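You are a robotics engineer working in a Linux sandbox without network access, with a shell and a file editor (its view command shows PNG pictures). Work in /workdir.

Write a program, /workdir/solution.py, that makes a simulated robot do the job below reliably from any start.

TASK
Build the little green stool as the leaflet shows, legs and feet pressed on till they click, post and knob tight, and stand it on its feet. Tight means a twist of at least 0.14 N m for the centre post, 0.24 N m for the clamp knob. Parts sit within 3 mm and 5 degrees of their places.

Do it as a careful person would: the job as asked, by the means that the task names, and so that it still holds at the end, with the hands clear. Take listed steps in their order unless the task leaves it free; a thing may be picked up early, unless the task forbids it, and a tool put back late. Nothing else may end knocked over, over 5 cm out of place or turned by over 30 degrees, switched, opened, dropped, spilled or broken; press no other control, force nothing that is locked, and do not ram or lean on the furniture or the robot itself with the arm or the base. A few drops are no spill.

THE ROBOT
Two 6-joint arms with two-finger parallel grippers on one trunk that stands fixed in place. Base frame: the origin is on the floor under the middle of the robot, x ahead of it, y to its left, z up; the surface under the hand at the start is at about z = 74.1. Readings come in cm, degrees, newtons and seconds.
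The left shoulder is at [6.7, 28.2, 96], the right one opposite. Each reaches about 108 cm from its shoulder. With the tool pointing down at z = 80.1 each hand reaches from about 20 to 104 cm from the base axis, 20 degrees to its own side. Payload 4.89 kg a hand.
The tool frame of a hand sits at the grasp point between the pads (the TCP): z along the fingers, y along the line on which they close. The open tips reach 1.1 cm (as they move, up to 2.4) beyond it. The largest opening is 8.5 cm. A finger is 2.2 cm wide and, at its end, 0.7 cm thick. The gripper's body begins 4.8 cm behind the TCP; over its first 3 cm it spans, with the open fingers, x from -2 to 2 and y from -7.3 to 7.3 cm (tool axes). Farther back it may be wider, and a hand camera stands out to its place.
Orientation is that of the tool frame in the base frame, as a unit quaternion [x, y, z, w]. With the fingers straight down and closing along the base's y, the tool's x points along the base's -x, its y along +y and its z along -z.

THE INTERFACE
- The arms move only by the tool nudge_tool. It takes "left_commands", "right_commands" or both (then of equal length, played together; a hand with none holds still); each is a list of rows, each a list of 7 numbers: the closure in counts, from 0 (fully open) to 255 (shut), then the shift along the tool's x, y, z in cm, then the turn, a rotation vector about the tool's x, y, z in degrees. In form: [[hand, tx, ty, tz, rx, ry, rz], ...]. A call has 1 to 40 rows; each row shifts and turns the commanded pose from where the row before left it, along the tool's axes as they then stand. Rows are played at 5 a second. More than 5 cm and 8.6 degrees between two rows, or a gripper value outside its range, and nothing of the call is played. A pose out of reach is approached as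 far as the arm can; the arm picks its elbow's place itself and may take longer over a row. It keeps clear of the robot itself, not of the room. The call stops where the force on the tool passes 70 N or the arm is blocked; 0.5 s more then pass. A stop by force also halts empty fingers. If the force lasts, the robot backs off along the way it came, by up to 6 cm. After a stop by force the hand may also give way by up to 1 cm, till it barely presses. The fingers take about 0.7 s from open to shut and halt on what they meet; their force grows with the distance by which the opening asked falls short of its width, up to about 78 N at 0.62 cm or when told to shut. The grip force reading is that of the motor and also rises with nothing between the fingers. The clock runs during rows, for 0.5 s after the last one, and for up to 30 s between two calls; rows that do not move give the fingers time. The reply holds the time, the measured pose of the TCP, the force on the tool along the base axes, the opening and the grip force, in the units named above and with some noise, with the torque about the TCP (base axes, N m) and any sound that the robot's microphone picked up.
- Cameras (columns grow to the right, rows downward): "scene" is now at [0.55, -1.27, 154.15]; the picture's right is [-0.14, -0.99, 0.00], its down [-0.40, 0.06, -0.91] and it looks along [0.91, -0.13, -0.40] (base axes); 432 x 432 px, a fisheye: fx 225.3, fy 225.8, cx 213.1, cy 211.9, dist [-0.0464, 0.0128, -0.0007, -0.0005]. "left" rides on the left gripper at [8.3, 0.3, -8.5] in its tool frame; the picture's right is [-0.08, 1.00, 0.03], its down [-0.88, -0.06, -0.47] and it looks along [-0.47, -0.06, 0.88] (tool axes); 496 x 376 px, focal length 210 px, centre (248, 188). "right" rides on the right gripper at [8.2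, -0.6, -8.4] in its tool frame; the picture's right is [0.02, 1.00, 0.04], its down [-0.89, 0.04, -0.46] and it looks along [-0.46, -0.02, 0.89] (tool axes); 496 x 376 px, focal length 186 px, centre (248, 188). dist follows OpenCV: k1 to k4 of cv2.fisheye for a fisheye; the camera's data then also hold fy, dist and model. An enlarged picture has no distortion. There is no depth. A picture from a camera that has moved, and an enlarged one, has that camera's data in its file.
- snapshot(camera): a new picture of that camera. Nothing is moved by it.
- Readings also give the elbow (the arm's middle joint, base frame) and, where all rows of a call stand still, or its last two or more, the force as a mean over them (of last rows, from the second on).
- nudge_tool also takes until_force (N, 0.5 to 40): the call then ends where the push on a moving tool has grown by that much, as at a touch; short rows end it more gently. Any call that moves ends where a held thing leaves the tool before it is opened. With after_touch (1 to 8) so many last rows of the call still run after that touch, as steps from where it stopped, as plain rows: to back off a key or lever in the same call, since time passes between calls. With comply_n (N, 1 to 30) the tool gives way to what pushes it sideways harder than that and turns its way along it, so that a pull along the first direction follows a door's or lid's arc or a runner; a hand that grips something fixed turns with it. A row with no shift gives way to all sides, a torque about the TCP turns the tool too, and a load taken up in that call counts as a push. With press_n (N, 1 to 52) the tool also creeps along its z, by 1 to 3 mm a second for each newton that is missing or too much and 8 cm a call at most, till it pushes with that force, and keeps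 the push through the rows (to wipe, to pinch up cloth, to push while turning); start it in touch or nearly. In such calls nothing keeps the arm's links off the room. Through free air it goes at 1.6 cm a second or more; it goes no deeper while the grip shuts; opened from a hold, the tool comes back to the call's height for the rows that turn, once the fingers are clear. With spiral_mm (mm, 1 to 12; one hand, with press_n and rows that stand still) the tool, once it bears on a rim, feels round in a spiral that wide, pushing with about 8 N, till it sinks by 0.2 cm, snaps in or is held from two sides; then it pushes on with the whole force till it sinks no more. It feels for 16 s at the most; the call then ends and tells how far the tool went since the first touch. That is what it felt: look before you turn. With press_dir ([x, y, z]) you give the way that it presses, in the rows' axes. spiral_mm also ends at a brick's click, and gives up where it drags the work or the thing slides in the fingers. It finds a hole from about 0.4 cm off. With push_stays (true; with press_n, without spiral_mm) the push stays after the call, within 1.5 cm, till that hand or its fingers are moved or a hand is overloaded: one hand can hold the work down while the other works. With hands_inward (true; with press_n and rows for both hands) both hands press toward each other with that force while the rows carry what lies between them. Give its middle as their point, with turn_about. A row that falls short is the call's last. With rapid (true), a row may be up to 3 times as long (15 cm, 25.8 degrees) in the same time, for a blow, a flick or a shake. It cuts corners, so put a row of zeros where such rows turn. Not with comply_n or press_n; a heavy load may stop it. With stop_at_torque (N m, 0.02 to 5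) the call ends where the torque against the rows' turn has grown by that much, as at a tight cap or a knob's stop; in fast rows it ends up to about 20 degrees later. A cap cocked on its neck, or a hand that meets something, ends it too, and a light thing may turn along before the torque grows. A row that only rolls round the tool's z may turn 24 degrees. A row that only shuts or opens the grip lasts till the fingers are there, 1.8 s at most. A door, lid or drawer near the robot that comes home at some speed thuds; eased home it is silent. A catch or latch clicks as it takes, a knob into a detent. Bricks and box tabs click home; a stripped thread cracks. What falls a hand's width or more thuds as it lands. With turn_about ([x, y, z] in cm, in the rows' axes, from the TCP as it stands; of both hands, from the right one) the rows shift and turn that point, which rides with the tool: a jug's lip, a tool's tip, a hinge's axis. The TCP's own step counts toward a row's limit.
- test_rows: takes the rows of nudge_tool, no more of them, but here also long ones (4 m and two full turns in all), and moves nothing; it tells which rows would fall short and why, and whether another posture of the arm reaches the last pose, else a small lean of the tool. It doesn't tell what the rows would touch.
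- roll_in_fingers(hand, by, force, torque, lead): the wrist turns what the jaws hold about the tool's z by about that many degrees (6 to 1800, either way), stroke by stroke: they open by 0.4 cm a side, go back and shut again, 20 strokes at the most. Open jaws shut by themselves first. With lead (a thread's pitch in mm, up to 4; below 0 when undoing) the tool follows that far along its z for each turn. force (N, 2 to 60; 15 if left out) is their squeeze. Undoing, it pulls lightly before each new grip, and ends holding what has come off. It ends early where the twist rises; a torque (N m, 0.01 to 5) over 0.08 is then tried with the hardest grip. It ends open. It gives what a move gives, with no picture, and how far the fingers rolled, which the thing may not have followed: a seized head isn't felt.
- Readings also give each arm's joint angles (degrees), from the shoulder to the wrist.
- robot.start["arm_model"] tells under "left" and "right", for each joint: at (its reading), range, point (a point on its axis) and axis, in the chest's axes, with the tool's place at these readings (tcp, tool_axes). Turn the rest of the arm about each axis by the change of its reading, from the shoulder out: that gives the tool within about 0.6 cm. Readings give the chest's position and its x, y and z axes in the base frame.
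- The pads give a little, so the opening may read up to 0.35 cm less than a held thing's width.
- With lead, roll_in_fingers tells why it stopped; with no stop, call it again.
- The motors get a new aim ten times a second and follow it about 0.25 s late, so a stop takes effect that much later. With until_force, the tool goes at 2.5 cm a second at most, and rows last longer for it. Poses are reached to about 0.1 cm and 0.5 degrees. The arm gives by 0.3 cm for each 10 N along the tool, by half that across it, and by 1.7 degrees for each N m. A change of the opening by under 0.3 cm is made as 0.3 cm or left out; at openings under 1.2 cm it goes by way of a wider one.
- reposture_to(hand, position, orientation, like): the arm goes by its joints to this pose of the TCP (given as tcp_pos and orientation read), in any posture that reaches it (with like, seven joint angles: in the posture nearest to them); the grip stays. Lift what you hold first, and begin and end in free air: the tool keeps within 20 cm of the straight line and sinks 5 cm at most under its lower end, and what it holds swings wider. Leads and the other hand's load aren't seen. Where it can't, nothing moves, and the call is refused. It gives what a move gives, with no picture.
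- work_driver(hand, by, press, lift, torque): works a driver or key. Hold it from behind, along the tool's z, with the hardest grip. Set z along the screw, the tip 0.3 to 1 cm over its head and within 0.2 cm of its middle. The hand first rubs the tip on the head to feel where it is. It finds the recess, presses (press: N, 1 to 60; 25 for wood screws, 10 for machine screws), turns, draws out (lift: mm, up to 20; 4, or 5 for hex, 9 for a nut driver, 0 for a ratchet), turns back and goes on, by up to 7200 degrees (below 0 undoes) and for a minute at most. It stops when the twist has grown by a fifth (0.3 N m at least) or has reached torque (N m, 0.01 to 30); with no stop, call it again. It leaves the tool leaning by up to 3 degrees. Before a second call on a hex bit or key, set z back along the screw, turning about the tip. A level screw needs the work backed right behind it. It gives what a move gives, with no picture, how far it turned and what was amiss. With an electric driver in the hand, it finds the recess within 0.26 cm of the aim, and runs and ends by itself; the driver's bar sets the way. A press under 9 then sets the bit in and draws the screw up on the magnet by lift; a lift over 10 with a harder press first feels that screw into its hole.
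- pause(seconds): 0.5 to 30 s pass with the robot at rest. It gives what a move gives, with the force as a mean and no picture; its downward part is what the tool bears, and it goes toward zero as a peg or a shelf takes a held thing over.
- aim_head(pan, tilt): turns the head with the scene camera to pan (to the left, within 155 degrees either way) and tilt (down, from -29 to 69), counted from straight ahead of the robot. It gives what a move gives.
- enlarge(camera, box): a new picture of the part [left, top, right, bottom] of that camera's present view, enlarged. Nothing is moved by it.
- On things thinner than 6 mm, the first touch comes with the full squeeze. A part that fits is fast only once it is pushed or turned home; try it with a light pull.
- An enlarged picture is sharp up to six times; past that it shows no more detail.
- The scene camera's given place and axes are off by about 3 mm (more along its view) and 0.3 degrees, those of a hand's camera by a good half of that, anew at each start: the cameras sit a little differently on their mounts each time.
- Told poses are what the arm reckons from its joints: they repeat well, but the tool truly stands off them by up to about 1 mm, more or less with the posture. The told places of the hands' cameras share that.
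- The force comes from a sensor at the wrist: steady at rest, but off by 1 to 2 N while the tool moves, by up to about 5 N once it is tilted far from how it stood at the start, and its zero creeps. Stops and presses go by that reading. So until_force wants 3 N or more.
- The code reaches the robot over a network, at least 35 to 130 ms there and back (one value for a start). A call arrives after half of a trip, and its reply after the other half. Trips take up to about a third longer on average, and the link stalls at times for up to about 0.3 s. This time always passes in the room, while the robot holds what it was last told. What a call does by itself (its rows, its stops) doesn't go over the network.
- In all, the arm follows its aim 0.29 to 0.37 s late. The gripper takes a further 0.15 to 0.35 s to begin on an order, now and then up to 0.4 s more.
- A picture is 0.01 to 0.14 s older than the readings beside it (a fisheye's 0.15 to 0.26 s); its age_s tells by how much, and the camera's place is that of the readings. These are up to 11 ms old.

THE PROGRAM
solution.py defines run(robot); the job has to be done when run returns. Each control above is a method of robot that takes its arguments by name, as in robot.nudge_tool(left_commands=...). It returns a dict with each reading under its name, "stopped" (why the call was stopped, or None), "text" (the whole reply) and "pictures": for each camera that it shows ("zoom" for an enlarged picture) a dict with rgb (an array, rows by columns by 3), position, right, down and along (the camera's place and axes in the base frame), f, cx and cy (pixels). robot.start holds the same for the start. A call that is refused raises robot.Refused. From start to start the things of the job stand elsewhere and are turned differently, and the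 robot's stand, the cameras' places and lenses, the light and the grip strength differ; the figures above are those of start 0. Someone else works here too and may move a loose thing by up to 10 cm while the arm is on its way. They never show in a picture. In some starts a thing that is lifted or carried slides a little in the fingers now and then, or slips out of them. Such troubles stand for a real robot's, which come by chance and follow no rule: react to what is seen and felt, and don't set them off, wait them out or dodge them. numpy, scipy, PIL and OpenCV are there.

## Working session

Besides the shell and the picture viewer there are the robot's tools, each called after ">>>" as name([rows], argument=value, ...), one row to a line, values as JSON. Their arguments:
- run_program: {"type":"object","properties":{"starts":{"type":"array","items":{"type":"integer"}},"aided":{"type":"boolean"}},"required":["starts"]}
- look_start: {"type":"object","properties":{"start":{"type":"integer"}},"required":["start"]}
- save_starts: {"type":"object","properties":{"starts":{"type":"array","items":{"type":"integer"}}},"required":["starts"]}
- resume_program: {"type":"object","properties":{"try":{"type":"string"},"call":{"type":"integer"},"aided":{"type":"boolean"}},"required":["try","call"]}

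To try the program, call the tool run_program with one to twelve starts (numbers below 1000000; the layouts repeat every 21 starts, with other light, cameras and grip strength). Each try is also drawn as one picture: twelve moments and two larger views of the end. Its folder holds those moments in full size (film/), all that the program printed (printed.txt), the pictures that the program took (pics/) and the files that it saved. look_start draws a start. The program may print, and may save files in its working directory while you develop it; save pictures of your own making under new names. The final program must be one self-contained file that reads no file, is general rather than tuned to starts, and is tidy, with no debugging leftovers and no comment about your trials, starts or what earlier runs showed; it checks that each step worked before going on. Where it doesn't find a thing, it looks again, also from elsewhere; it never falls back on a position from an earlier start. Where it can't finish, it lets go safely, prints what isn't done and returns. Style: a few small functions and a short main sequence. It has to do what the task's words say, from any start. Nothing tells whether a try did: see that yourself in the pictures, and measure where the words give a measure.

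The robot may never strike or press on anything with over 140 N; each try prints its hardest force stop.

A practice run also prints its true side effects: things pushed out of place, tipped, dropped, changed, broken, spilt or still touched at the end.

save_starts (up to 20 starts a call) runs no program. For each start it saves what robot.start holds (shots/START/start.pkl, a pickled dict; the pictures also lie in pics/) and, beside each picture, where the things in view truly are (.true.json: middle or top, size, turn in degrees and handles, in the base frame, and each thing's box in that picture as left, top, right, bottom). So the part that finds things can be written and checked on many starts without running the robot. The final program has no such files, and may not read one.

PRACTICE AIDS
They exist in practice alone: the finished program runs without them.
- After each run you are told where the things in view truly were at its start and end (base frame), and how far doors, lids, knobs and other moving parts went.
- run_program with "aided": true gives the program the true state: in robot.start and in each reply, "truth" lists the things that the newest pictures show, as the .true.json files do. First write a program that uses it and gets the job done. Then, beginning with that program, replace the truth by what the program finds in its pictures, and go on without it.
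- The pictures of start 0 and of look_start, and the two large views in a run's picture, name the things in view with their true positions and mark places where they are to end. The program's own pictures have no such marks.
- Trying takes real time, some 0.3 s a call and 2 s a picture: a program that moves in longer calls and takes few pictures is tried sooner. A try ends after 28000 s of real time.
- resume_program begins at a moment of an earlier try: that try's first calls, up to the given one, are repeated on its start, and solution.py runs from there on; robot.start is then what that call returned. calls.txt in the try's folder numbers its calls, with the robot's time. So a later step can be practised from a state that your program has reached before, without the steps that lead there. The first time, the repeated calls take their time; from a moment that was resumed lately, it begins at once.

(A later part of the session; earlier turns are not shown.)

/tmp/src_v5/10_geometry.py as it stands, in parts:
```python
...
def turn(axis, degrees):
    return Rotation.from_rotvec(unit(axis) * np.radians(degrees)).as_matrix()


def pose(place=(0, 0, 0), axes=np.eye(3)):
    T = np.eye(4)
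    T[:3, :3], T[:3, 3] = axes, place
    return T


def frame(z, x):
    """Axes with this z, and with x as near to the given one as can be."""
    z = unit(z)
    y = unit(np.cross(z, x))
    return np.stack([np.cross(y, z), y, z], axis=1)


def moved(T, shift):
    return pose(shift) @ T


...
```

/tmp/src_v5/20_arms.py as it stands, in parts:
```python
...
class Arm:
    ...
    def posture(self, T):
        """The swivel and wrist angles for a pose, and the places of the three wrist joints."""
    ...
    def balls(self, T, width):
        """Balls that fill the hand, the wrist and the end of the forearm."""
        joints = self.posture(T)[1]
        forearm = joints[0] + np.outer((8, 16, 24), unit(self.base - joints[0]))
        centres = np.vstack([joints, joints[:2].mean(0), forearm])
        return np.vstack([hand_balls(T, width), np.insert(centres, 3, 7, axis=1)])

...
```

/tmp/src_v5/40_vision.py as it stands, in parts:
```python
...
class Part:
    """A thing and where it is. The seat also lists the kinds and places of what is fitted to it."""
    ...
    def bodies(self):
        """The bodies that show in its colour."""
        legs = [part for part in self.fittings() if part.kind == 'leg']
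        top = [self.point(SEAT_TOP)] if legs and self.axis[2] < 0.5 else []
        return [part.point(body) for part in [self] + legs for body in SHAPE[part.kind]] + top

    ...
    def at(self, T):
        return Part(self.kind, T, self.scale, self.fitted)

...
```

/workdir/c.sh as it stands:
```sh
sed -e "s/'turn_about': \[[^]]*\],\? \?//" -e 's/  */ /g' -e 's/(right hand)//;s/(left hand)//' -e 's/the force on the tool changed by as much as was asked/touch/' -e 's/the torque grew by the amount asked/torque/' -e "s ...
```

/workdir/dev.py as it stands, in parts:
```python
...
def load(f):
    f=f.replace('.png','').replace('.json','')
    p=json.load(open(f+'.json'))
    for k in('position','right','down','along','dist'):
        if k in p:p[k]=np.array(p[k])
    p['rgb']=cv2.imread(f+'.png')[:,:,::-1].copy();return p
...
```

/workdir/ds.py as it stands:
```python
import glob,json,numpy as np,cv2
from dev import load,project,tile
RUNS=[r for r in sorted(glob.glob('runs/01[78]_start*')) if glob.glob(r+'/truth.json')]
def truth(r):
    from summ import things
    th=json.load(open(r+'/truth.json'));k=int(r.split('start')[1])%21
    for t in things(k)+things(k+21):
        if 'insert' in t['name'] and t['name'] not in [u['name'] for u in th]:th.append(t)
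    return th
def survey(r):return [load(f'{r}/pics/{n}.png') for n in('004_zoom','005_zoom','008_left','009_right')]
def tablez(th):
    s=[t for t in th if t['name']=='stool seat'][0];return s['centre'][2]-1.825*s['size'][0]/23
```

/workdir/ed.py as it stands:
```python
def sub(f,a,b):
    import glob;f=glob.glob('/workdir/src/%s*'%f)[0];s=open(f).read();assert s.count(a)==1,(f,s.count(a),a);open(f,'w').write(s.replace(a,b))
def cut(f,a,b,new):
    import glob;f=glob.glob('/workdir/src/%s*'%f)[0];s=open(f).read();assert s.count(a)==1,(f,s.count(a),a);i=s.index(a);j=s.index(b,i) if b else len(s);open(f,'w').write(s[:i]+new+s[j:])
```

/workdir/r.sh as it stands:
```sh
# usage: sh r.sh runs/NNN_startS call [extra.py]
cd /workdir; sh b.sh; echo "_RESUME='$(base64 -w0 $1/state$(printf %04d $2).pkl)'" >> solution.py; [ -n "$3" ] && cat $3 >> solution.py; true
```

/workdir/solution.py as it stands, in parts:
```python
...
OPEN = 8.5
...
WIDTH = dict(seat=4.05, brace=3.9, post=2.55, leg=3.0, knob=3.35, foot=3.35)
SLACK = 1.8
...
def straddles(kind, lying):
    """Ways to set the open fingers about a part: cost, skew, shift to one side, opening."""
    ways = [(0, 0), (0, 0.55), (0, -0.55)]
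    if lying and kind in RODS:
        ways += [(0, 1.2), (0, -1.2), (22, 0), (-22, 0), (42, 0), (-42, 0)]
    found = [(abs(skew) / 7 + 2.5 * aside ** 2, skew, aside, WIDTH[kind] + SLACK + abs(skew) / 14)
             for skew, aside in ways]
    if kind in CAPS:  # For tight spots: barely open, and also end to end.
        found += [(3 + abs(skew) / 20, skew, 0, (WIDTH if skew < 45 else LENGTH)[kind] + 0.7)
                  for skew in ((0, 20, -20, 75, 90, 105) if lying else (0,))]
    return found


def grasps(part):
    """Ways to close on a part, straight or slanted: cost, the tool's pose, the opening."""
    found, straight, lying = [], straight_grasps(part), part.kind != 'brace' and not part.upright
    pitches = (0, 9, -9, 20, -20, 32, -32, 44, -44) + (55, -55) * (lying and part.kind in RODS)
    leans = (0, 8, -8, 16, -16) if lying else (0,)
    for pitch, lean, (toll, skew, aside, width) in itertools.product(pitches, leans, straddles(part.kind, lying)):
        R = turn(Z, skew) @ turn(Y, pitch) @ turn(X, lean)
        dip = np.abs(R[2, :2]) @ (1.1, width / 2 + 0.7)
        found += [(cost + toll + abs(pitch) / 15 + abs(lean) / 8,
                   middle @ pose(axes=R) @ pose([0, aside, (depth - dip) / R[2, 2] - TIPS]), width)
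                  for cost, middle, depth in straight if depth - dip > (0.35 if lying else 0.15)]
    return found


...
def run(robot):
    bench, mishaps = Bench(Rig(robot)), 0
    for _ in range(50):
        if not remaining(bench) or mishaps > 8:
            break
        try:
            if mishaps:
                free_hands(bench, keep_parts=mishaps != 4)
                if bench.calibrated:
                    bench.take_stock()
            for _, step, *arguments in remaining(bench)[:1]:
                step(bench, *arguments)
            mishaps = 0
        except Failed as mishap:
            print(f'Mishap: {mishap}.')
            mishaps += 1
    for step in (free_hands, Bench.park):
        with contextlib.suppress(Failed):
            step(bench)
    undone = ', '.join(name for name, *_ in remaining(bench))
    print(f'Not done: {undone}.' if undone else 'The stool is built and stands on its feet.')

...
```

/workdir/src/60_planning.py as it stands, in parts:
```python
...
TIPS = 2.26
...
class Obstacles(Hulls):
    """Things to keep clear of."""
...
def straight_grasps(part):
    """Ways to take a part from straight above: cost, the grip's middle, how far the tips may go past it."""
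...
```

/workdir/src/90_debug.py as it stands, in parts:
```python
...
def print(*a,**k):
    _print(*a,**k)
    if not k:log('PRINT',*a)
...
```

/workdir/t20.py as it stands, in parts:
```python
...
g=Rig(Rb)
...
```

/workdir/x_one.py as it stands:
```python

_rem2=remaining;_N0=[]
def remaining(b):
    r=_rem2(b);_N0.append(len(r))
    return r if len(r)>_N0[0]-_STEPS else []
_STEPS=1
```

```bash
cd /workdir && cat runs/049_start62/log.txt | sh c.sh 150 | grep -v '^ #' | head -30
```

```text
== mount leg real 574
== pick real 574
GRASP left leg [66.26 37.48 76.51] [ 0.01 0. -1. ] w4.8 held [ 4.36 -0. 1.01]
SEEN leg [63.64 36.4 75.32] ax[-0.92 -0.4 0.01] q0.95 ERR[0.14 0.1 0.02] tilt89/90 q2 0.98 
GRASP left leg [66.24 37.75 76.71] [ 0.05 -0.13 -0.99] w4.8 held [-4.36 0. 1.43]
LOAD leg [63.42 36.31 79.27] ax[-0.91 -0.41 0.01] q0.95 ERR[-0.08 -0.09 0.07] tilt89/90 held [-4.12 -0.02 1.47] [ 1. -0. -0.]
== hand_over real 598
LOAD leg [86.96 12.38 93. ] ax[ 0.01 -1. -0.07] q0.80 ERR[-0.04 -0.02 -0. ] tilt94/95 held [-2.99 0.04 -0.34] [ 0.66 -0.01 0.75]
PRINT Mishap: there is no way to hand the leg over.
== free_hands real 611
SURVEY table 73.76 scale 1.010 
 seat [72.41 -4.23 75.54] ax[ 0. -0. 1.] q0.70 ERR[ 0.01 0.07 -0.06] tilt0/0 yaw0.2 
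 brace [ 92.13 -37.57 75.72] ax[0.13 0. 0.99] q0.43 ERR[-0.07 0.03 0.32] tilt8/7 yaw-0.2 
 knob [ 67.01 -26.21 75.71] ax[ 0.06 -0.01 1. ] q0.70 ERR[0.01 0.19 0.21] tilt3/0 
 foot [ 66.92 -41.87 75.81] ax[0.02 0. 1. ] q0.50 ERR[0.02 0.23 0.21] tilt1/0 
 foot [ 71.28 -37.51 75.77] ax[ 0.05 -0.01 1. ] q0.49 ERR[0.08 0.29 0.17] tilt3/0 
 foot [62.25 16.48 75.74] ax[-0.09 -0.07 0.99] q0.49 ERR[0.15 0.08 0.14] tilt6/0 
 foot [ 73.47 -45.48 75.79] ax[0.02 0.01 1. ] q0.46 ERR[0.07 0.32 0.19] tilt1/0
== mount leg real 627
LOAD leg [ 82.01 28.44 103.7 ] ax[-0. 0.87 -0.49] q0.90 ERR[ 0.01 0.14 -0.1 ] tilt119/120 held [-2.8 0.03 -0.34] [ 0.6 -0.01 0.8 ]
== set_down real 631
== pick real 649
GRASP left leg [91.08 39.07 76.21] [-0. 0.01 -1. ] w4.8 held [4.36 0. 1.01]
SEEN leg [90.99 41.71 75.24] ax[-0.03 1. 0.01] q0.92 ERR[-0.01 -0.19 0.04] tilt89/90 q2 0.95 
GRASP left leg [91.07 38.8 76.22] [-0. 0.01 -1. ] w4.8 held [ 4.36 -0. 1.01]
LOAD leg [90.99 41.63 79.36] ax[-0.02 1. 0. ] q0.92 ERR[-0.01 -0.27 0.06] tilt90/90 held [4.51 0. 0.89] [-1. -0. 0.]
== hand_over real 667
LOAD leg [86.97 13.39 96.55] ax[ 0. -0.71 0.7 ] q0.84 ERR[-0.03 0.09 -0.05] tilt45/45 held [4.47 0. 0.88] [-1. -0. 0.01]
LOAD leg [86.9 13.43 96.66] ax[ 0.01 -0.71 0.7 ] q0.97 ERR[-0.1 0.03 -0.04] tilt46/46 held [ 0.13 0. 12.13] [-0.01 -0. -1. ]
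== line_up real 696
```

```bash
cd /workdir && sh b.sh && cat t20.py | head -20; cat src/30_shapes.py | sed -n '55,93p'
```

```text
from vt import *
import pickle
class Rb:start={}
g=Rig(Rb)
def put(a,T):g.state[a.name+'_tcp_pos']=T[:3,3];g.state[a.name+'_orientation']=Rotation.from_matrix(T[:3,:3]).as_quat()
for a in g.arms:put(a,a.rest)
d=pickle.load(open(sys.argv[1],'rb'));seat=Part(*d['seat']);fixed=[Part(*p) for p in d['fixed']];loose=[Part(*p) for p in d['loose']]
if __name__=='__main__':
  for p in fixed:print(p.kind,p.pose[:3,3],heading(p.pose[:3,0]))
  print(fixed[0].bodies())
  for part in [p for p in loose if p.kind==sys.argv[2]]:
    things=fixed+[p for p in loose if p is not part]+[seat];ob={t:Obstacles([t]) for t in things};res=[]
    for cost,T,w in grasps(part):
        for arm in g.arms:
            ps=[moved(T,.9*Z),backed(T,4),backed(T,7.5)]
            if all(arm.reaches(P,.3) for P in ps):
                balls=np.vstack([arm.balls(P,w) for P in ps]);m={t:(o.clearance(balls[:,:3])-balls[:,3]) for t,o in ob.items()};t=min(m,key=lambda t:m[t].min())
                res.append((m[t].min(),t.kind,m[t].argmin()%(len(balls)//3),arm.name,cost,T[:3,3],T[:3,2],w))
    print(part.middle,len(res))
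    for r in sorted(res,key=lambda r:-r[0])[:8]:print(*[np.round(x,2) if not isinstance(x,str) else x for x in r])


class Hulls:
    """Convex bodies, as sets of planes."""

    def __init__(self, bodies):
        self.planes = [np.unique(ConvexHull(body).equations.round(5), axis=0).T for body in bodies]

    def clearance(self, points):
        """About how far each point is from the nearest body; below zero inside one."""
        return np.min([(points @ planes[:3] + planes[3]).max(1) for planes in self.planes], axis=0)


def tip_reach(width):
    return np.interp(width, [0, 3.5, 5.5, 7, OPEN], [2.36, 2.26, 1.96, 1.6, 1.05])


def fingers(width):
    """Convex bodies, in the tool's frame, that cover what a hand's camera sees of its gripper."""
    y, z = width / 2, tip_reach(width)
    tip = box((-1.2, 1.2), (y - 0.05, y + 0.85), (z + 0.05,))
    root = box((-1.4, 1.4), (y - 0.05, y + 1.7), (z - 3.7,))
    joint = box((-1.9, 1.9), (y + 0.1, y + 3.4), (z - 3.7, z - 5.2))
    knuckle = box((-2.1, 2.1), (0.4, 5 + width / 3.5), (-7.2,))
    one = [np.vstack([tip, root]), np.vstack([joint, knuckle])]
    return one + [body * (1, -1, 1) for body in one] + [box((-2, 3.4), (-4, 4), (-7.5, -5.6))]


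def hand_balls(T, width):
    """Balls that fill the gripper and its camera, the large ones with room to spare: rows of x, y, z, radius."""
    y, z = width / 2, tip_reach(width)
    finger = [(x, y + 0.35, z - back, 0.35) for x in (-0.75, 0, 0.75) for back in (0.35, 1.1, 1.9)]
    finger += [(x, y + out, z - back, radius) for x in (-0.7, 0.7)
               for out, back, radius in ((0.6, 2.9, 0.7), (1.1, 4.4, 1.2), (2.2, 5.3, 1.2), (2.0, 7.4, 1.7))]
    finger += [(0, 1.5, -7, 2.2), (0, 4.8, -9, 2.4)]
    body = [(0, 0, -11.5, 4.5), (0, 0, -16, 5), (0, 0, -20, 5), (8.6, 0, -9.3, 3), (5, 0, -12, 3), (-4, 0, -11, 3.2)]
    balls = np.vstack([finger, np.multiply(finger, (1, -1, 1, 1)), body])
    return np.c_[placed(T, balls[:, :3]), balls[:, 3]]
```

```bash
cd /workdir && python t20.py runs/042_start61/state0249.pkl leg 2>&1 | tail -9; cat > t22.py <<'E'
from t20 import *
leg=[p for p in loose if p.kind=='leg'][0]
arm=g.left;res=[]
leg=leg.at(pose([108.2,33.2+7.7,75.6],frame(-Y,Z)))
table=Obstacles([p for p in fixed if p.kind=='table'])
for pitch,lean,skew,aside in itertools.product((0,20,-20,32,-32,44,-44,55,-55,65,-65),(0,8,-8,16,-16,24,-24,32,-32,40,-40),(0,22,-22,42,-42,52,-52),(0,.55,-.55,1.2,-1.2)):
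    if skew and aside: continue
    width=min(4.8+abs(skew)/14,8.5)
    R = turn(Z, skew) @ turn(Y, pitch) @ turn(X, lean)
    dip = np.abs(R[2, :2]) @ (1.1, width / 2 + 0.7)
    dip2=dip+R[2,1]*aside
    for cost,middle,depth in straight_grasps(leg):
        if depth-dip2<0.1: continue
        T=middle @ pose(axes=R) @ pose([0, aside, (depth - dip2) / R[2, 2] - TIPS])
        (_,p,l,r),j=arm.posture(T)
        if abs(r)<167 and abs(l)<70 and abs(p)<80:
            res.append((round(np.linalg.norm(j[0]-arm.base),1),pitch,lean,skew,aside,round(cost,1),round(depth-dip2,2),round(table.cost(arm.balls(moved(T,.9*Z),width)),1)))
seen=set()
for r in sorted(res):
    k=(abs(r[1]),abs(r[2]),abs(r[3]))
    if k not in seen and r[0]<82.5: seen.add(k);print(*r)
E
python t22.py runs/042_start61/state0249.pkl | head -50
```

```text
leaflet [109.44  -7.7   74.01] -9.754713413994498
table [64.08 -2.24 74.01] -5.999999999993999
tray [ 80.62 -36.16  74.01] -13.999999999985999
block [90.29 25.39 74.01] 1.2190036778439355
[array([[105.88, -28.39,  74.01],
       [113.  ,  13.  ,  74.01],
       [127.78,  10.46,  99.91],
       [120.67, -30.93,  99.91]])]
[108.13  33.33  75.52] 0
78.2 -55 0 -52 0 0.0 0.35 inf
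78.9 -65 0 -52 0 0.0 0.25 inf
79.0 -44 0 -52 0 0.0 0.49 0
79.8 -55 0 -42 0 0.6 0.35 inf
80.0 0 -32 0 1.2 0.4 0.24 0
80.3 -32 -8 -42 0 0.0 0.12 0
80.5 -65 0 -42 0 0.3 0.25 inf
80.6 -44 0 -42 0 0.3 0.49 0
81.3 -32 0 -52 0 0.0 0.67 0
82.0 0 -24 0 0.55 0.4 0.21 0
82.4 -20 -24 0 1.2 0.0 0.15 0
```

```bash
cd /workdir && python - <<'E'
from ed import *
sub('60','''(22, 0), (-22, 0), (42, 0), (-42, 0)]''','''(22, 0), (-22, 0), (42, 0), (-42, 0), (52, 0), (-52, 0)]''')
sub('60','''skew, aside, WIDTH[kind] + SLACK + abs(skew) / 14)''','''skew, aside, min(WIDTH[kind] + SLACK + abs(skew) / 13, OPEN))''')
sub('60','(0.35 if lying else 0.15)','(0.33 if lying else 0.15)')
E
cat src/55_stray.py | tail -32; sh r.sh runs/042_start61 249 x_one.py; sed -i 's/mishaps > 8/mishaps > 0/' solution.py
```

```text
    def guesses(self):
        """Scores and poses at which the part's shape fills the cloud best, from a random search."""
        random, model = np.random.default_rng(0), self.model
        spread = np.abs(np.vstack(model.solids())).max(0) + 1.5
        probes = random.uniform(-spread, spread, (3000, 3))
        depth = Hulls(model.solids()).clearance(probes)
        probes = np.vstack([probes[depth < -0.1][:100], probes[np.abs(depth - 1) < 0.4][:100]])

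        def scores(places, turns):
            points = places[:, :, None] + Rotation.from_quat(turns).as_matrix() @ probes.T
            cells = np.moveaxis(points - self.corner[:, None], 1, 0) / self.STEP
            return ndimage.map_coordinates(self.filled, cells, order=1) @ np.repeat([0.01, -0.007], 100)

        cells = np.argwhere(self.filled >= self.filled.max() / 2)
        places, turns = self.corner + self.STEP * random.choice(cells, 20000), unit(random.normal(size=(20000, 4)))
        best = np.argsort(-scores(places, turns))[:40]
        for size in np.geomspace(1.5, 0.1, 14):
            places, turns = (np.repeat(old[best], 50, axis=0) for old in (places, turns))
            jolts = size * random.normal(size=(2000, 7)) * (np.arange(2000)[:, None] % 50 / 50)
            places, turns = places + jolts[:, :3], unit(turns + jolts[:, 3:] / spread.max())
            rated = scores(places, turns)
            best = rated.reshape(40, 50).argmax(1) + 50 * np.arange(40)
        return [(rated[i], model.carried(pose(places[i], Rotation.from_quat(turns[i]).as_matrix()))) for i in best]

    def find(self):
        """The part, if it is there. A leg has the seat's colour, so its edges have to show well."""
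        fitted = [(score, refined(part, self.views)) for score, part in self.guesses() if score > 0.12]
        score, part = max(fitted + [(0, self.model)], key=lambda pair: pair[0] * pair[1].quality ** 2)
        if score * part.quality > (0.3 if part.kind == 'leg' else 0.06):
            return refined(part, self.views, 0.6)
        return None
```

>>> resume_program(try="042_start61", call=249, aided=true)

```text
start 61: the program ran to its end; ended at 591 s after 65 calls; force stops 0; side effects: ks leg1 on the floor; picture: runs/050_start61/film.png
truly, at the start (base frame, cm): stool seat middle [87.8, -5.2, 75.9], turned -109.0 degrees; cross brace middle [87.0, -34.5, 75.8], turned -20.0 degrees; centre post middle [75.4, 23.0, 76.1], turned -52.0 degrees; stool leg middle [85.9, 30.3, 82.2], turned 153.0 degrees; stool leg middle [84.0, 35.8, 76.4], turned -177.0 degrees; stool leg middle [105.8, 25.3, 75.6], turned -106.0 degrees; stool leg middle [102.7, 32.6, 81.4], turned -146.0 degrees; clamp knob middle [89.1, 14.6, 75.7], turned 178.0 degrees; rubber foot middle [73.3, -24.8, 75.9], turned 84.0 degrees; rubber foot middle [67.1, -41.1, 75.9], turned 74.0 degrees; rubber foot middle [72.0, -30.0, 75.9], turned 117.0 degrees; rubber foot middle [70.2, -34.9, 75.9], turned 66.0 degrees; stool brace insert middle [80.5, -36.2, 74.7], turned -104.0 degrees; stool leg insert middle [85.5, 25.3, 75.6], turned -89.0 degrees
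truly, at the end (base frame, cm): stool seat middle [79.9, -6.4, 75.9], turned -94.0 degrees; cross brace middle [87.0, -34.5, 75.8], turned -20.0 degrees; centre post middle [79.9, -6.4, 80.6], turned 140.0 degrees; stool leg middle [74.4, 2.8, 81.9], turned -120.0 degrees; stool leg middle [7.1, 106.0, 1.6], turned -127.0 degrees; stool leg middle [85.3, -15.5, 81.9], turned -82.0 degrees; stool leg middle [86.6, 1.8, 81.9], turned -90.0 degrees; clamp knob middle [89.1, 14.6, 75.7], turned 178.0 degrees; rubber foot middle [73.3, -24.8, 75.9], turned 84.0 degrees; rubber foot middle [67.1, -41.1, 75.9], turned 74.0 degrees; rubber foot middle [72.0, -30.0, 75.9], turned 117.0 degrees; rubber foot middle [70.2, -34.9, 75.9], turned 66.0 degrees
The stool is built and stands on its feet.
```

```bash
cd /workdir && cat runs/050_start61/log.txt | sh c.sh 150 | head -40
```

```text
 #1 t491 {pan: 0, tilt: 42}
== mount leg real 2
GRASP right seat [79.74 -6.31 82.58] [-0. -0. -1.] w5.8 held [0. 0. 8.65]
== pick real 2
GRASP left leg [107.32 37.35 76.45] [ 0.53 -0.62 -0.57] w8.0 held [-2.56 -0. -2. ]
 #5 t496 L14 [95.25, 42.18, 84.47] F[-1.7, -0.7, -1.5] Mz0.19 op8.11/0 q7=122
 #7 t498 L4 [103.29, 42.03, 80.65] F[-1.6, -0.6, -0.2] Mz0.2 op8.11/0 q7=125
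SEEN leg [108.21 33.15 75.69] ax[-0.02 -1. 0. ] q0.98 ERR[ 0.01 -0.05 0.09] tilt90/90 q2 0.99 
GRASP left leg [107.37 37.16 76.62] [ 0.54 -0.62 -0.57] w8.0 held [-2.56 -0. -2. ]
 #9 t499 L2 [103.37, 41.81, 80.96] F[-1.3, -0.4, -1.3] Mz0.12 op8.11/0 q7=126
 #10 t501 L3 [105.37, 39.43, 78.72] F[-1.3, -0.6, -1.4] Mz0.15 op8.11/0 q7=128
 #11 t503 {until_force: 5} L10 [107.39, 37.18, 76.58] F[-2.0, -0.7, -1.2] Mz0.24 op8.11/0 q7=130
 #12 t505 L1 [107.38, 37.19, 76.59] F[-1.5, -0.2, -0.6] Mz0.16 op3.43/0 q7=130
 #13 t506 L1 [107.38, 37.19, 76.58] F[-1.8, -0.2, -1.2] Mz0.17 op3.07/2 q7=130
 #14 t508 L1 [107.38, 37.19, 76.59] F[-1.8, -0.3, -1.4] Mz0.17 op3.07/48 q7=130
 #15 t509 L5 [107.36, 37.08, 80.58] F[-1.3, -1.0, -1.5] Mz0.15 op3.07/48 q7=130
LOAD leg [111.66 32.01 79.66] ax[ 0.65 -0.76 -0.02] q0.88 ERR[ 0.16 -0.29 0.16] tilt91/90 held [-1.1 0.05 -0.23] [ 0.55 -0. 0.83]
== set_down real 15
 #18 t513 L12 [77.38, 45.06, 78.81] F[-1.1, -1.7, -1.8] Mz0.26 op3.07/48 q7=161
 #19 t516 {until_force: 4} L17 [77.41, 45.07, 76.64] F[-0.4, -1.6, 0.0] Mz0.23 op3.07/49 q7=161 stopped in row 14 : touch
 #20 t518 L1 [77.41, 45.07, 76.64] F[-1.0, -1.8, -0.5] Mz0.27 op4.87/0 q7=161
 #21 t519 L4 [73.34, 45.78, 79.38] F[-0.5, -1.7, -0.6] Mz0.22 op4.87/0 q7=159
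== pick real 23
GRASP left leg [81.03 44.44 76.86] [-0. 0. -1.] w4.8 held [ 4.48 -0. 1.01]
 #22 t525 L22 [80.06, 38.53, 90.92] F[0.2, -0.4, -0.7] Mz-0.01 op6.55/0 q7=-17
 #24 t527 L5 [81.02, 44.44, 84.33] F[-0.5, -0.6, -0.7] Mz0.01 op6.55/0 q7=-21
SEEN leg [83.61 44.08 75.49] ax[ 0.99 -0.16 0.01] q0.94 ERR[-0.09 -0.02 -0.11] tilt89/90 q2 0.96 
GRASP left leg [80.65 44.58 76.46] [ 0.01 -0. -1. ] w4.8 held [4.48 0. 1.01]
 #26 t528 L2 [80.49, 44.63, 84.01] F[0.2, -0.2, -0.7] Mz0.0 op4.75/0 q7=-22
 #27 t529 L3 [80.58, 44.55, 80.11] F[0.0, -0.2, -0.6] Mz0.01 op4.75/0 q7=-22
 #28 t532 {until_force: 5} L10 [80.69, 44.55, 76.45] F[0.2, 0.1, -0.5] Mz0.0 op4.75/0 q7=-22
 #29 t534 L1 [80.69, 44.55, 76.45] F[0.5, -0.5, 0.0] Mz0.01 op3.36/0 q7=-22
 #30 t535 L1 [80.69, 44.55, 76.45] F[0.4, -0.5, -0.1] Mz0.01 op3.07/0 q7=-22
 #31 t536 L1 [80.69, 44.55, 76.46] F[0.2, -0.6, -0.3] Mz0.01 op3.07/46 q7=-22
 #32 t538 L5 [80.66, 44.54, 80.42] F[0.1, -0.5, -1.7] Mz-0.01 op3.07/47 q7=-22
LOAD leg [83.53 44.14 79.59] ax[ 0.99 -0.16 0. ] q0.83 ERR[-0.17 0.04 0.09] tilt90/90 held [4.58 0.07 0.77] [-1. -0. 0.01]
== hand_over real 36
 #35 t543 L17 [85.89, 19.19, 95.89] F[-1.8, 0.2, -1.1] Mz0.16 op3.07/46 q7=-98
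 #36 t546 R15 [85.97, 6.6, 107.18] F[-0.4, -2.5, 1.8] Mz-0.09 op4.8/0 q7=17
LOAD leg [86. 16.46 97.32] ax[-0.01 -0.71 0.7 ] q0.73 ERR[ 0.1 0.06 -0.08] tilt45/45 held [4.61 0.09 0.8 ] [-1. -0. 0.02]
```

```bash
cd /workdir && cat src/10_geometry.py; sed -n '1,54p' src/30_shapes.py; sed -n '1,94p' src/40_vision.py
```

```text
"""Builds the little green stool: post, legs, brace, knob, feet; then stands it up.

Lengths are in cm, angles in degrees, poses are 4 x 4 matrices in the base frame.
Every part's own z points up as it sits on the upside-down seat, from its lower end.
"""
import contextlib
import copy
import itertools

import cv2
import numpy as np
from scipy import ndimage
from scipy.spatial import ConvexHull
from scipy.spatial.transform import Rotation

X, Y, Z = np.eye(3)
DOWN = np.diag([-1.0, 1.0, -1.0])


class Failed(Exception):
    """A step did not work."""


# ---------------------------------------------------------------- geometry

def unit(v):
    return np.asarray(v, float) / (np.linalg.norm(v, axis=-1, keepdims=True) + 1e-12)


def turn(axis, degrees):
    return Rotation.from_rotvec(unit(axis) * np.radians(degrees)).as_matrix()


def pose(place=(0, 0, 0), axes=np.eye(3)):
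    T = np.eye(4)
    T[:3, :3], T[:3, 3] = axes, place
    return T


def frame(z, x):
    """Axes with this z, and with x as near to the given one as can be."""
    z = unit(z)
    y = unit(np.cross(z, x))
    return np.stack([np.cross(y, z), y, z], axis=1)


def moved(T, shift):
    return pose(shift) @ T


def backed(T, distance):
    """The tool's pose, drawn back along its fingers."""
    return T @ pose(-distance * Z)


def placed(T, points):
    return np.asarray(points) @ T[:3, :3].T + T[:3, 3]


def angle(a, b):
    return np.degrees(np.arccos(np.clip(unit(a) @ unit(b), -1, 1)))


def apart(A, B):
    return np.linalg.norm(A[:3, 3] - B[:3, 3])


def heading(v):
    return np.degrees(np.arctan2(v[1], v[0]))


inverse = np.linalg.inv


# ---------------------------------------------------------------- shapes

def lathe(*profile, at=((0, 0),)):
    """The corners of a convex body: a profile of (radius, height), turned about upright axes."""
    a = np.radians(np.arange(0, 360, 15))
    return np.array([(x + r * c, y + r * s, z) for x, y in at for r, z in profile
                     for c, s in zip(np.cos(a), np.sin(a))])


def box(xs, ys, zs):
    return np.array(list(itertools.product(xs, ys, zs)), float)


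BALL = lathe((0.4, -0.95), (0.95, -0.4), (0.95, 0.4), (0.4, 0.95))
CORNERS = np.array([(1, 1), (-1, 1), (-1, -1), (1, -1)])
SOCKETS = CORNERS * (8.5, 6.0)
RODS, CAPS = ('post', 'leg'), ('knob', 'foot')
# Weights for log red, green and blue; with them a part stands out from wood and card by about 1.
GREEN, ORANGE, WHITE, BLACK, DARK = np.array(
    [(-2, 2, 0), (2.2, -2, -0.2), (-1.6, 0.1, 1.9), (-0.8, -0.7, 0.8), (-0.5, -0.5, -0.3)], 'f4')
TINT = dict(seat=GREEN, post=WHITE, leg=GREEN, brace=WHITE, knob=ORANGE, foot=BLACK, leaflet=WHITE, block=DARK)
SHAPE = dict(
    seat=[lathe((2.38, 1.0), (2.4, 2.2), at=CORNERS * (9.12, 6.62))]
    + [lathe((2.0, 1), (2.0, 3.55), at=[s]) for s in SOCKETS],
    post=[lathe((1.26, 0), (1.26, 6.6))],
    leg=[lathe((1.22, 0.05), (1.5, 0.3), (1.5, 8.1)), lathe((1.15, 8.1), (1.15, 13.92), (0.87, 14.25))],
    brace=[lathe((2.04, 0.6), (2.04, 0.95), at=[s]) for s in SOCKETS] + [lathe((1.7, 0.6), (1.7, 0.95))]
    + [lathe((0.9, 0.6), (0.9, 0.95), at=[s, -s]) for s in SOCKETS[:2]],
    knob=[lathe((1.67, -0.1), (1.67, 1.38), (1.36, 1.7))],
    foot=[lathe((1.68, 0), (1.68, 1.8), (1.34, 2.18))],
    leaflet=[np.array([(0, -21, 0), (0, 21, 0), (15, 21, 25.9), (15, -21, 25.9)])],
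    table=[np.array([(0, -62.5, 0), (0, 62.5, 0), (82, 62.5, 0), (82, -62.5, 0)])],
    tray=[np.insert(CORNERS * (13.8, 12.9), 2, 0.6, axis=1)],
    block=[lathe((1.55, 3.1), at=[c]) for c in CORNERS * (4.1, 4.8)])
SEAT_TOP = lathe((1.9, 0), (2.4, 0.6), (2.4, 1.2), at=CORNERS * (9.12, 6.62))
# What a hand has to keep clear of, where that is more than the outline that is seen.
SOLID = dict(
    SHAPE,
    seat=[lathe((1.9, 0), (2.4, 0.6), at=CORNERS * (9.12, 6.62)), lathe((1.4, 0.6), (1.4, 1.9), (0.4, 3.1))]
    + SHAPE['seat'][1:] + [box(np.multiply(xs, sign), np.multiply(ys, sign), (0.6, 2.2)) for sign in (1, -1)
                           for xs, ys in (((-10, 10), (8.6, 9)), ((11.1, 11.5), (-7.5, 7.5)))],
    brace=[np.vstack([body - 0.6 * Z, body + 0.2 * Z]) for body in SHAPE['brace']],
    post=SHAPE['post'] + [lathe((0.4, 6.6), (0.4, 8.9))],
    leaflet=[np.vstack([SHAPE['leaflet'][0], box((-0.5, 18), (-21, 21), (0,))])],
    table=[box((-25, 90), (-90, 90), (-9, 0))],
    tray=[box((-13.8, 13.8), (-12.9, 12.9), (0, 0.8))] + [box((-3, 12.5), (y - 1, y + 1), (0, 1.4)) for y in (-9, 9)],
    block=[box((-7.2, 7.2), (-8.1, 8.1), (0, 3.1)), box((-17.7, 9.1), (-10.6, 10.6), (0, 0.75)),
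           lathe((0.5, 0), (0.5, 2.1), at=[(-13.2, 4.8)])],
    snag=[0.05 * BALL])
LENGTH = dict(dict.fromkeys(SOLID, 0), seat=3.65, post=6.6, leg=14.4, brace=1.15, knob=1.8, foot=2.2, block=3.1)
# The leaflet's steps: where on the seat the lower ends of the parts belong.
STEPS = dict(post=[(0, 0, 1.9)], leg=[(x, y, 0.45) for x, y in SOCKETS], brace=[(0, 0, 8.6)],
             knob=[(0, 0, 9.8)], foot=[(x, y, 13.4) for x, y in SOCKETS])

# ---------------------------------------------------------------- seeing

def nudged(T, change, about=(0, 0, 0)):
    """The pose, shifted and turned by six numbers in its own axes."""
    R = Rotation.from_rotvec(change[3:6], degrees=True).as_matrix()
    return T @ pose(change[:3] + about - R @ about, R)


def camera_pose(picture):
    return pose(picture['position'], np.stack([picture[k] for k in ('right', 'down', 'along')], axis=1))


class Camera:
    """A camera, and how far it truly sits from its told place."""

    def __init__(self, rig, name, arm=None):
        self.rig, self.name, self.arm, self.error = rig, name, arm, np.zeros(6)
        self.doubt = np.array([0.3, 0.3, 0.5, 0.3, 0.3, 0.3]) * (0.55 if arm else 1)
        self.lens = rig.call('snapshot', camera=name)['pictures'][name]
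        self.mount = inverse(self.carrier()) @ camera_pose(self.lens)

    def carrier(self):
        return self.arm.pose if self.arm else np.eye(4)

    def look(self, hidden=(), point=None, radius=None):
        """A new view, with the arms and these parts hidden: all that the camera sees, or enlarged round a point."""
        if point is None:
            picture = self.rig.call('snapshot', camera=self.name)['pictures'][self.name]
        else:
            picture = self.rig.call('enlarge', camera=self.name, box=self.window(point, radius))['pictures']['zoom']
        view, bodies = View(picture, self), [body for part in hidden for body in part.bodies()]
        for arm in self.rig.arms:
            hand = [placed(arm.pose, body) for body in fingers(arm.reading('opening'))]
            if arm is self.arm:
                view.hide(hand)
            else:
                bodies += hand + [ball[:3] + ball[3] * BALL for ball in arm.balls(arm.pose, OPEN) if ball[3] > 2]
        view.hide([body for body in bodies if placed(inverse(view.told), body)[:, 2].min() > 2])
        return view

    def window(self, point, radius):
        lens, size = self.lens, np.array(self.lens['rgb'].shape[1::-1])
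        ray = placed(inverse(self.carrier() @ self.mount), point)
        depth = max(ray[2], 1)
        if lens.get('model') == 'fisheye':
            depth = np.linalg.norm(ray) * np.sinc(angle(ray, Z) / 180)
        half = size / 2 * np.clip(2 * radius * lens['f'] / depth / size.min(), 0.2, 1)
        middle = np.clip(lens['f'] * ray[:2] / depth + (lens['cx'], lens['cy']), half, size - half)
        return [int(round(v)) for v in (*(middle - half), *(middle + half))]


class View:
    """A picture, with a mask of what in it is not hidden. If it is lenient, mere shading counts as an edge."""

    lenient = False

    def __init__(self, picture, camera):
        self.camera, self.told = camera, camera_pose(picture)
        self.focal, self.centre = picture['f'], np.array([picture['cx'], picture['cy']]) - 0.5
        self.rgb = cv2.GaussianBlur(np.asarray(picture['rgb'], 'f4'), (0, 0), 0.8)
        self.clear = np.ones(self.rgb.shape[:2], 'f4')

    def project(self, points, error=None):
        T = nudged(self.told, self.camera.error if error is None else error)
        rays = (points - T[:3, 3]) @ T[:3, :3]
        return self.centre + self.focal * rays[..., :2] / np.maximum(rays[..., 2:], 0.5)

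    def sample(self, image, pixels):
        return cv2.remap(image, pixels.astype('f4'), None, cv2.INTER_LINEAR)

    def cover(self, bodies):
        mask = np.zeros(self.clear.shape, 'f4')
        for body in bodies:
            cv2.fillConvexPoly(mask, cv2.convexHull(np.int32(8 * self.project(body))), 1, shift=3)
        return mask

    def hide(self, bodies):
        self.clear = self.clear * (1 - cv2.dilate(self.cover(bodies), np.ones((5, 5))))

    def outline(self, bodies, clear):
        """Points on the bodies' common outline that the view shows, and its normals there."""
        points, normals = [], []
        for body in bodies:
            pixels = self.project(body)
            ring = cv2.convexHull(pixels.astype('f4'), returnPoints=False)[:, 0]
            ring = np.append(ring, ring[0])
            sides = np.diff(pixels[ring], axis=0)
            along = np.append(0, np.cumsum(np.linalg.norm(sides, axis=1)))
            at = np.linspace(0, along[-1], int(np.clip(along[-1] / 4, 12, 240)), endpoint=False)
            points.append(np.stack([np.interp(at, along, c) for c in body[ring].T], axis=1))
            normals.append(unit(sides[np.searchsorted(along, at, 'right') - 1])[:, ::-1] * (1, -1))
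        points, normals = np.vstack(points), np.vstack(normals)
        near = self.project(points)[:, None] + normals[:, None] * np.array([[3], [-3]])
```

```bash
cd /workdir && cat src/50_survey.py; head -21 src/55_stray.py; cat src/[1-8]*.py | awk 'length>120{print NR": "length}' | tr '\n' ' '; grep -n '.\{121,\}' src/[1-8]*.py | cut -c1-60
```

```text
# ---------------------------------------------------------------- finding things

CELL = 1 / 3
GRID = np.stack(np.meshgrid(np.arange(48, 124, CELL), np.arange(-84, 72, CELL)), axis=-1)
LYING = turn(Y, 90)
# The ways in which each kind may rest: its axes, the height of its middle over the table,
# the heights at which its colour shows, and the turns about the vertical to be tried.
RESTING = dict(
    seat=[(np.eye(3), 1.83, [1.8], range(0, 180, 6))],
    block=[(np.eye(3), 1.55, [3.1], range(-40, 41, 5))],
    brace=[(np.eye(3), h, [h + 0.3], range(0, 180, 4)) for h in (1.0, 2.2)],
    leg=[(LYING, 1.9, [1.9], range(0, 180, 9))] + [(np.eye(3), h, [h - 3, h, h + 3, h + 5.5], [0]) for h in (7.6, 10.3)],
    post=[(LYING, 1.7, [1.7], range(0, 180, 15)), (np.eye(3), 3.8, [2, 4, 6], [0])],
    knob=[(np.eye(3), 1.4, [1.7], [0]), (LYING, 2.1, [2.1], range(0, 180, 30))],
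    foot=[(np.eye(3), 1.6, [1.9], [0]), (LYING, 2.1, [2.1], range(0, 180, 30))])
TURNED_OVER = [(turn(X, 95.5), 9.0, [4, 9, 14], range(0, 360, 7)), (turn(Y, 95.5), 11.5, [4, 11, 18], range(0, 360, 7)),
               (turn(X, 180), 13.7, [14.5], range(0, 180, 6))]
ON_TABLE = (1.5, 1.5, 0.02, 0, 0, 5)


def ramp(value, low, high):
    return np.clip((value - low) / (high - low), 0, 1)


def likeness(colour, tint):
    """From 0 to 1, how well log colours, taken against the table's, match a part's."""
    red, green, blue = np.moveaxis(colour, -1, 0)
    if tint is WHITE:
        return np.minimum(ramp(blue - red, 0.1, 0.28), ramp(green, -0.25, 0.1))
    if tint is BLACK:
        return np.minimum(ramp(blue - red, 0.15, 0.33), ramp(-green, 0.1, 0.45))
    return ramp(colour @ tint, *((0.1, 0.6) if tint is DARK else (0.4, 0.7)))


def footprint(bodies, corner=GRID[0, 0], shape=GRID.shape[:2]):
    mask = np.zeros(shape, 'f4')
    for body in bodies:
        cv2.fillConvexPoly(mask, cv2.convexHull(np.int32((body[:, :2] - corner) / CELL * 8)), 1, shift=3)
    return mask


def template(part):
    """Counts a colour for the part inside its footprint, and against it in a band round that."""
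    half = int(np.abs(np.vstack(part.bodies())[:, :2]).max() / CELL) + 6
    inside = footprint(part.bodies(), -half * CELL, (2 * half + 1,) * 2)
    band = np.abs(ndimage.distance_transform_edt(1 - inside) - 3) < 1.6
    return (inside / inside.sum() - 0.7 * band / band.sum()).astype('f4')


def seat_doubt(seat):
    """How far off the seat may be as it rests on the table, in its own axes."""
    up = np.abs(np.round(seat.pose[2, :3]))
    return np.append(1.5 - 1.48 * up, 8 * up + 0.5 * (1 - up[2]))


def settled(seat, table):
    """The seat or stool, brought to rest on the table on the face that is nearest to being down."""
    up = np.round(seat.pose[2, :3] / np.abs(seat.pose[2, :3]).max() * 0.51)
    up = seat.pose[:3, :3] @ (up - 0.096 * Z * (up[2] == 0))
    level = seat.carried(pose(seat.centre, turn(np.cross(up, Z), angle(up, Z))) @ pose(-seat.centre))
    return level.carried(pose((table - np.vstack(level.solids())[:, 2].min()) * Z))


def stud_shows(post, views):
    """How strongly the views show a grey, ridged stud at the post's upper end."""
    line, total = post.point(np.outer(np.linspace(7.0, 8.7, 20), Z)), 0.0
    for view in views:
        aside = 0.7 * unit(np.cross(post.axis, post.middle - view.told[:3, 3]))
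        pixels = view.project(np.array([line - aside, line, line + aside]))
        colour = np.log(view.sample(view.rgb, pixels) + 8)
        sign = colour @ (-1, 0, 1) + 2 * np.abs(np.gradient(colour[..., 1], axis=1))
        shown = view.sample(view.clear * (1 - view.cover(post.bodies())), pixels).min(0)
        total += shown @ np.clip((sign[1] - sign[::2]).min(0), 0, 0.4)
    return total


def unevenness(cap, views):
    """How uneven the top of a knob or foot looks in each close view that faces it. Its closed end is plain."""
    spots = np.array([(x, y, 1) for x in range(-12, 13) for y in range(-12, 13) if np.hypot(x, y) < 12])
    found = []
    for view in views:
        pixels = view.project(cap.point(spots * (0.1, 0.1, LENGTH[cap.kind] - 0.05)))[None]
        faced = angle(view.told[:3, 3] - cap.middle, cap.axis) < 55
        if faced and np.ptp(pixels, axis=1).max() > 17 and view.sample(view.clear, pixels).min() > 0.9:
            shade = np.log(view.sample(view.rgb, pixels)[0].mean(1) + 8)
            found.append(np.std(shade - spots @ np.linalg.pinv(spots) @ shade))
    return found


def wrong_way_round(part, views):
    if part.kind in CAPS:
        return min(unevenness(part, views), default=0) > 0.2 or max(unevenness(part.reversed(), views), default=1) < 0.1
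    return part.kind == 'post' and stud_shows(part.reversed(), views) > stud_shows(part, views)


def refined(part, views, reach=1.2):
    """A loose part fitted to the views, whichever way round or up suits them."""
    kind = part.kind
    if kind in ('seat', 'leaflet', 'block'):
        return fit(part, views, seat_doubt(part), reach)
    doubt = (5, 5, 5) if kind == 'brace' else (8, 8, 0) if kind in RODS else (15, 15, 0)
    ways = [part, part.reversed()] if kind == 'leg' else [part]
    if kind in CAPS:
        others = [turn(Z, yaw) @ LYING for yaw in range(0, 180, 45)] if part.upright else [np.eye(3)]
        ways += [part.at(pose(part.middle, axes) @ pose(-Z * LENGTH[kind] / 2)) for axes in others]
    if kind == 'leg' and part.upright:  # Its lower end may be sunk in a hole.
        views = [copy.copy(view) for view in views]
        for view in views:
            view.hide([part.middle + lathe((2, -7.5), (2, -4.2))])
    best = max((fit(way, views, (1, 1, 1, *doubt), reach) for way in ways),
               key=lambda way: way.quality + 0.1 * way.upright)
    if wrong_way_round(best, views):
        return fit(best.reversed(), views, (1, 1, 1, *doubt), 0.5)
    return best


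def gap(a, b):
    """The least distance between two parts' axes."""
    a, b = (p.point(np.outer(np.linspace(0.1, 0.9, 12), Z) * LENGTH[p.kind]) for p in (a, b))
    return np.linalg.norm(a[:, None] - b, axis=2).min()


class Survey:
    """Views of the table from several places, and the search in them."""

    def __init__(self, views, table, scale):
        self.views, self.table, self.scale, self.colours = views, table, scale, []
        for view in views:
            colour = np.log(view.rgb + 8)
            level, seen = (image[90:-75, 45:-75] for image in self.level(view, colour, 0))
            self.colours.append(colour - np.median(level[seen] if seen.any() else colour[0], axis=0))

    def level(self, view, image, height):
        """A view's image as a map of a plane above the table, and where the view sees that plane."""
        pixels = view.project(np.dstack([GRID, np.full(GRID.shape[:2], self.table + height)]))
        return view.sample(image, pixels), view.sample(view.clear, pixels) > 0.99

    def agreed(self, images, heights):
        """A map of the least that the views' images show at these heights."""
        levels = [self.level(view, image, h) for view, image in zip(self.views, images) for h in heights]
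        return np.min([np.where(seen, image, 2) for image, seen in levels], axis=0) % 2

    def guesses(self, kind, known=(), more=()):
        """Rough poses at which all views show the kind's colour in its shape, the best first."""
        images, found, scale = [likeness(colour, TINT[kind]) for colour in self.colours], [], self.scale
        tops = {part.kind: footprint(part.bodies() if part.kind == 'table' else part.solids()[:1]) for part in known}
        low = cv2.erode(tops.get('table', np.ones(GRID.shape[:2])), np.ones((45, 5)))
        low = low * (GRID[..., 0] < 113) * (1 - tops.get('leaflet', 0))
        high = cv2.dilate(tops.get('block', 0) + tops.get('seat', 0 * low), np.ones((9, 9)))
        for (axes, middle, heights, yaws), (rise, allowed) in itertools.product([*RESTING[kind], *more],
                                                                                ((0, low), (2, high))):
            if not allowed.any() or rise and middle > 7:
                continue
            shown = self.agreed(images, np.add(heights, rise))
            parts = [Part(kind, pose(axes=turn(Z, yaw) @ axes) @ pose(-Z * LENGTH[kind] / 2 * scale), scale)
                     for yaw in yaws]
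            scores = np.array([cv2.filter2D(shown, -1, template(p), borderType=cv2.BORDER_CONSTANT) for p in parts])
            best = cv2.GaussianBlur(scores.max(0), (0, 0), 0.7)
            for i, j in np.argwhere((best * allowed > 0.22) & (best == ndimage.maximum_filter(best, 7))):
                part = parts[scores[:, i, j].argmax()]
                found.append((best[i, j], part.at(moved(part.pose, [*GRID[i, j], self.table + middle + rise]))))
        return sorted(found, key=lambda guess: -guess[0])

    def sweep(self, kind, near, xs, ys, yaws, rate):
        """A flat, four-sided thing: the pose at which the steps in colour across its edges rate best."""
        corners = SHAPE[kind][0]
        sides = np.roll(corners, -1, axis=0) - corners
        edge = corners + sides * np.linspace(0.04, 0.96, 20)[:, None, None]
        inward = unit(np.roll(sides, -1, axis=0))
        pairs = np.concatenate([edge + 0.8 * inward, edge - 1.0 * inward]).reshape(-1, 3)
        places, rated = box(near[0] + np.array(xs), near[1] + np.array(ys), [self.table]), []
        for yaw in yaws:
            score = 0
            for view, colour in zip(self.views, self.colours):
                pixels = view.project(places[:, None] + pairs @ turn(Z, yaw).T)
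                inner, outer = np.split(view.sample(np.dstack([colour, view.clear]), pixels), 2, axis=1)
                score += rate((inner - outer)[..., :3] * (inner[..., 3:] + outer[..., 3:] > 1.98))
            rated.append((score.max(), yaw, score.argmax()))
        _, yaw, index = max(rated)
        return Part(kind, pose(places[index], turn(Z, yaw)), 1.0)

    def surroundings(self, centre):
        """The leaflet, the table and the two cardboard inserts: the flat tray and the block with holes."""
        def lighter(steps):
            return np.clip(steps @ (-0.6, 0, 1.4), -0.1, 0.3).mean(1)

        def warmer(steps):
            return np.clip(steps @ (1.6, 0, -1.2), -0.2, 0.4).mean(1)

        def different(steps):
            steps = np.clip(steps @ np.array([(1, -1, 0), (0, 0.25, 0), (0, -0.7, 0.7)]).T, -0.05, 0.05)
            return np.linalg.norm(steps.mean(1), axis=1) + 0.5 * np.linalg.norm(steps, axis=2).mean(1)

        leaflet = self.sweep('leaflet', centre, range(10, 30), range(-15, 16), range(-21, 22, 3), lighter)
        leaflet = refined(leaflet, self.views, 2.0)
        table = self.sweep('table', leaflet.point(-44 * X), range(-7, 8), range(-12, 13), range(-16, 17), warmer)
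        self.hide([leaflet])
        block = self.find('block', 1, [table])
        side = -1 if block and block[0].middle[1] < centre[1] else 1
        tray = self.sweep('tray', table.point([20, -32 * side, 0]), range(-10, 12), range(-10, 11), range(-30, 31, 4),
                          different)
        return [leaflet, table, tray] + block

    def hide(self, parts):
        for view in self.views:
            view.hide([body for part in parts for body in part.bodies()])

    @contextlib.contextmanager
    def without(self, parts):
        """Hides these parts for a while."""
        shown = [view.clear for view in self.views]
        self.hide(parts)
        yield
        for view, clear in zip(self.views, shown):
            view.clear = clear

    def find_seat(self, last):
        """The seat with all that is fitted to it: where it was last, or else anywhere."""
        seat = refined(last, self.views, 1.5)
        if seat.quality < 0.5:
            whole = last.due is None
            ways = [last.at(pose(guess.middle, turn(Z, yaw)) @ moved(guess.pose, -guess.middle))
                    for _, guess in self.guesses('seat', more=TURNED_OVER * whole)[:8] for yaw in (0, 180)]
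            ways = [refined(way, self.views, 2.0) for way in ways if whole or way.pose[:3, 0] @ last.pose[:3, 0] > 0]
            seat = max([seat] + ways, key=lambda way: way.quality)
        if seat.quality < 0.3:
            raise Failed('the seat is not to be seen')
        return seat

    def find(self, kind, count, known, places=()):
        """Up to count things of this kind, on the table or at these places. They are hidden from the further search."""
        if not count:
            return []
        guesses = self.guesses(kind, known)[:4 * count + 5] + [(0.22, Part(kind, T, self.scale)) for T in places]
        fitted, found = [(score, refined(part, self.views)) for score, part in guesses], []
        for score, part in sorted(fitted, key=lambda pair: -pair[0] * pair[1].quality):
            if len(found) < count and all(gap(part, other) > 1.9 for other in found):
                part = refined(part, self.views, 0.6) if found else part
                part.quality *= score
                if part.quality > 0.1:
                    found.append(part)
                    self.hide([part] * (kind != 'block'))
                    part.pose = moved(part.pose, max(self.table - np.vstack(part.solids())[:, 2].min(), 0) * Z)
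        return found

    def find_loose(self, seat, fixed, held):
        """The parts that are neither fitted nor held. What else has their colour is hidden from the search."""
        found = []
        self.hide(seat.fittings())
        for kind in ('brace', 'leg', 'post', 'knob', 'foot'):
            with self.without(found + [part for part in fixed + [seat] if TINT.get(part.kind) is TINT[kind]]):
                found += self.find(kind, len(seat.vacant(kind)) - held.count(kind), fixed + [seat],
                                   [seat.place(at) for at in seat.vacant(kind) if kind == seat.due])
        return found


class Cloud:
    """The space on and round the seat that shows a kind's colour from all sides, for finding what fell there."""

    STEP = 0.5

    def __init__(self, kind, views, seat, others):
        self.views, self.model = views, Part(kind, pose(-Z * LENGTH[kind] / 2 * seat.scale), seat.scale)
        self.corner = seat.pose[:3, 3] - (22, 22, 0)
        points, least, seen = self.corner + self.STEP * np.moveaxis(np.indices((88, 88, 50)), 0, -1), 1, 0
        for view, colour in zip(views, Survey(views, self.corner[2], seat.scale).colours):
            pixels, image = view.project(points.reshape(88, -1, 3)), likeness(colour, TINT[kind]) * view.clear
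            view.hide([body for part in seat.fittings() for body in part.solids()])
            view.lenient = True
            least = np.minimum(least, 1 - view.sample((1 - image) * view.clear, pixels))
            seen = seen + view.sample(image, pixels)
        self.filled = (least * ramp(seen, 1.5, 2.5)).reshape(points.shape[:3])
        points, size = points[self.filled > 0], np.linalg.norm(np.ptp(np.vstack(self.model.solids()), axis=0))
        known = Hulls(body for part in [seat] + others for body in part.solids())
        self.filled[self.filled > 0] *= (known.clearance(points) > 0.2) & (Hulls(seat.solids()).clearance(points) < size)
598: 121 861: 121 1034: 121 1052: 131 1102: 123 1163: 121 src/50_survey.py:13:    leg=[(LYING, 1.9, [1.9], range(0, 18
src/55_stray.py:21:        self.filled[self.filled > 0] *= (
src/60_planning.py:141:        options = [backed(pose(held.p
src/60_planning.py:159:        closing = [hand_balls(moved(T
src/60_planning.py:209:    lying = (52 < angle(held.axis, -Z
src/60_planning.py:270:    return [pose((side * (11.4, 8.9, 
```

```bash
cd /workdir && cat > t23.py <<'E'
from vt import *
import pickle,glob,json
ims=[]
for d in sorted(glob.glob('runs/042*')+glob.glob('runs/029*')+glob.glob('runs/030*'))[:30]:
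    st=sorted(glob.glob(d+'/state*.pkl'))[1]
    lf=Part(*pickle.load(open(st,'rb'))['fixed'][0]);c=lf.bodies()[0]
    u,v=np.meshgrid(np.linspace(0,1,210),np.linspace(0,1,150))
    P=c[2]+u[...,None]*(c[3]-c[2])+v[...,None]*(c[1]-c[2])
    out=np.zeros((150,210,3),'u1')
    for f in sorted(glob.glob(d+'/pics/00*_scene.png'))[-1:]+sorted(glob.glob(d+'/pics/*_zoom.png'))[:2]:
        j=json.load(open(f[:-3]+'json'));im=cv2.imread(f)
        r=(P-j['position'])@np.array([j['right'],j['down'],j['along']]).T
        xy=r[...,:2]/r[...,2:]
        if j.get('model')=='fisheye':
            n=np.linalg.norm(xy,axis=-1,keepdims=True);t=np.arctan(n);xy=xy*t*(1+j['dist'][0]*t*t)/n
        w=cv2.remap(im,(xy*j['f']+(j['cx'],j['cy'])).astype('f4'),None,cv2.INTER_LINEAR)
        out=np.where(w.min(2,keepdims=True)>0,w,out)
    ims.append(out)
while len(ims)%6:ims.append(0*out)
cv2.imwrite('/tmp/m.png',np.vstack([np.hstack(ims[i:i+6]) for i in range(0,len(ims),6)]))
E
python t23.py
```

```text
(no output)
```

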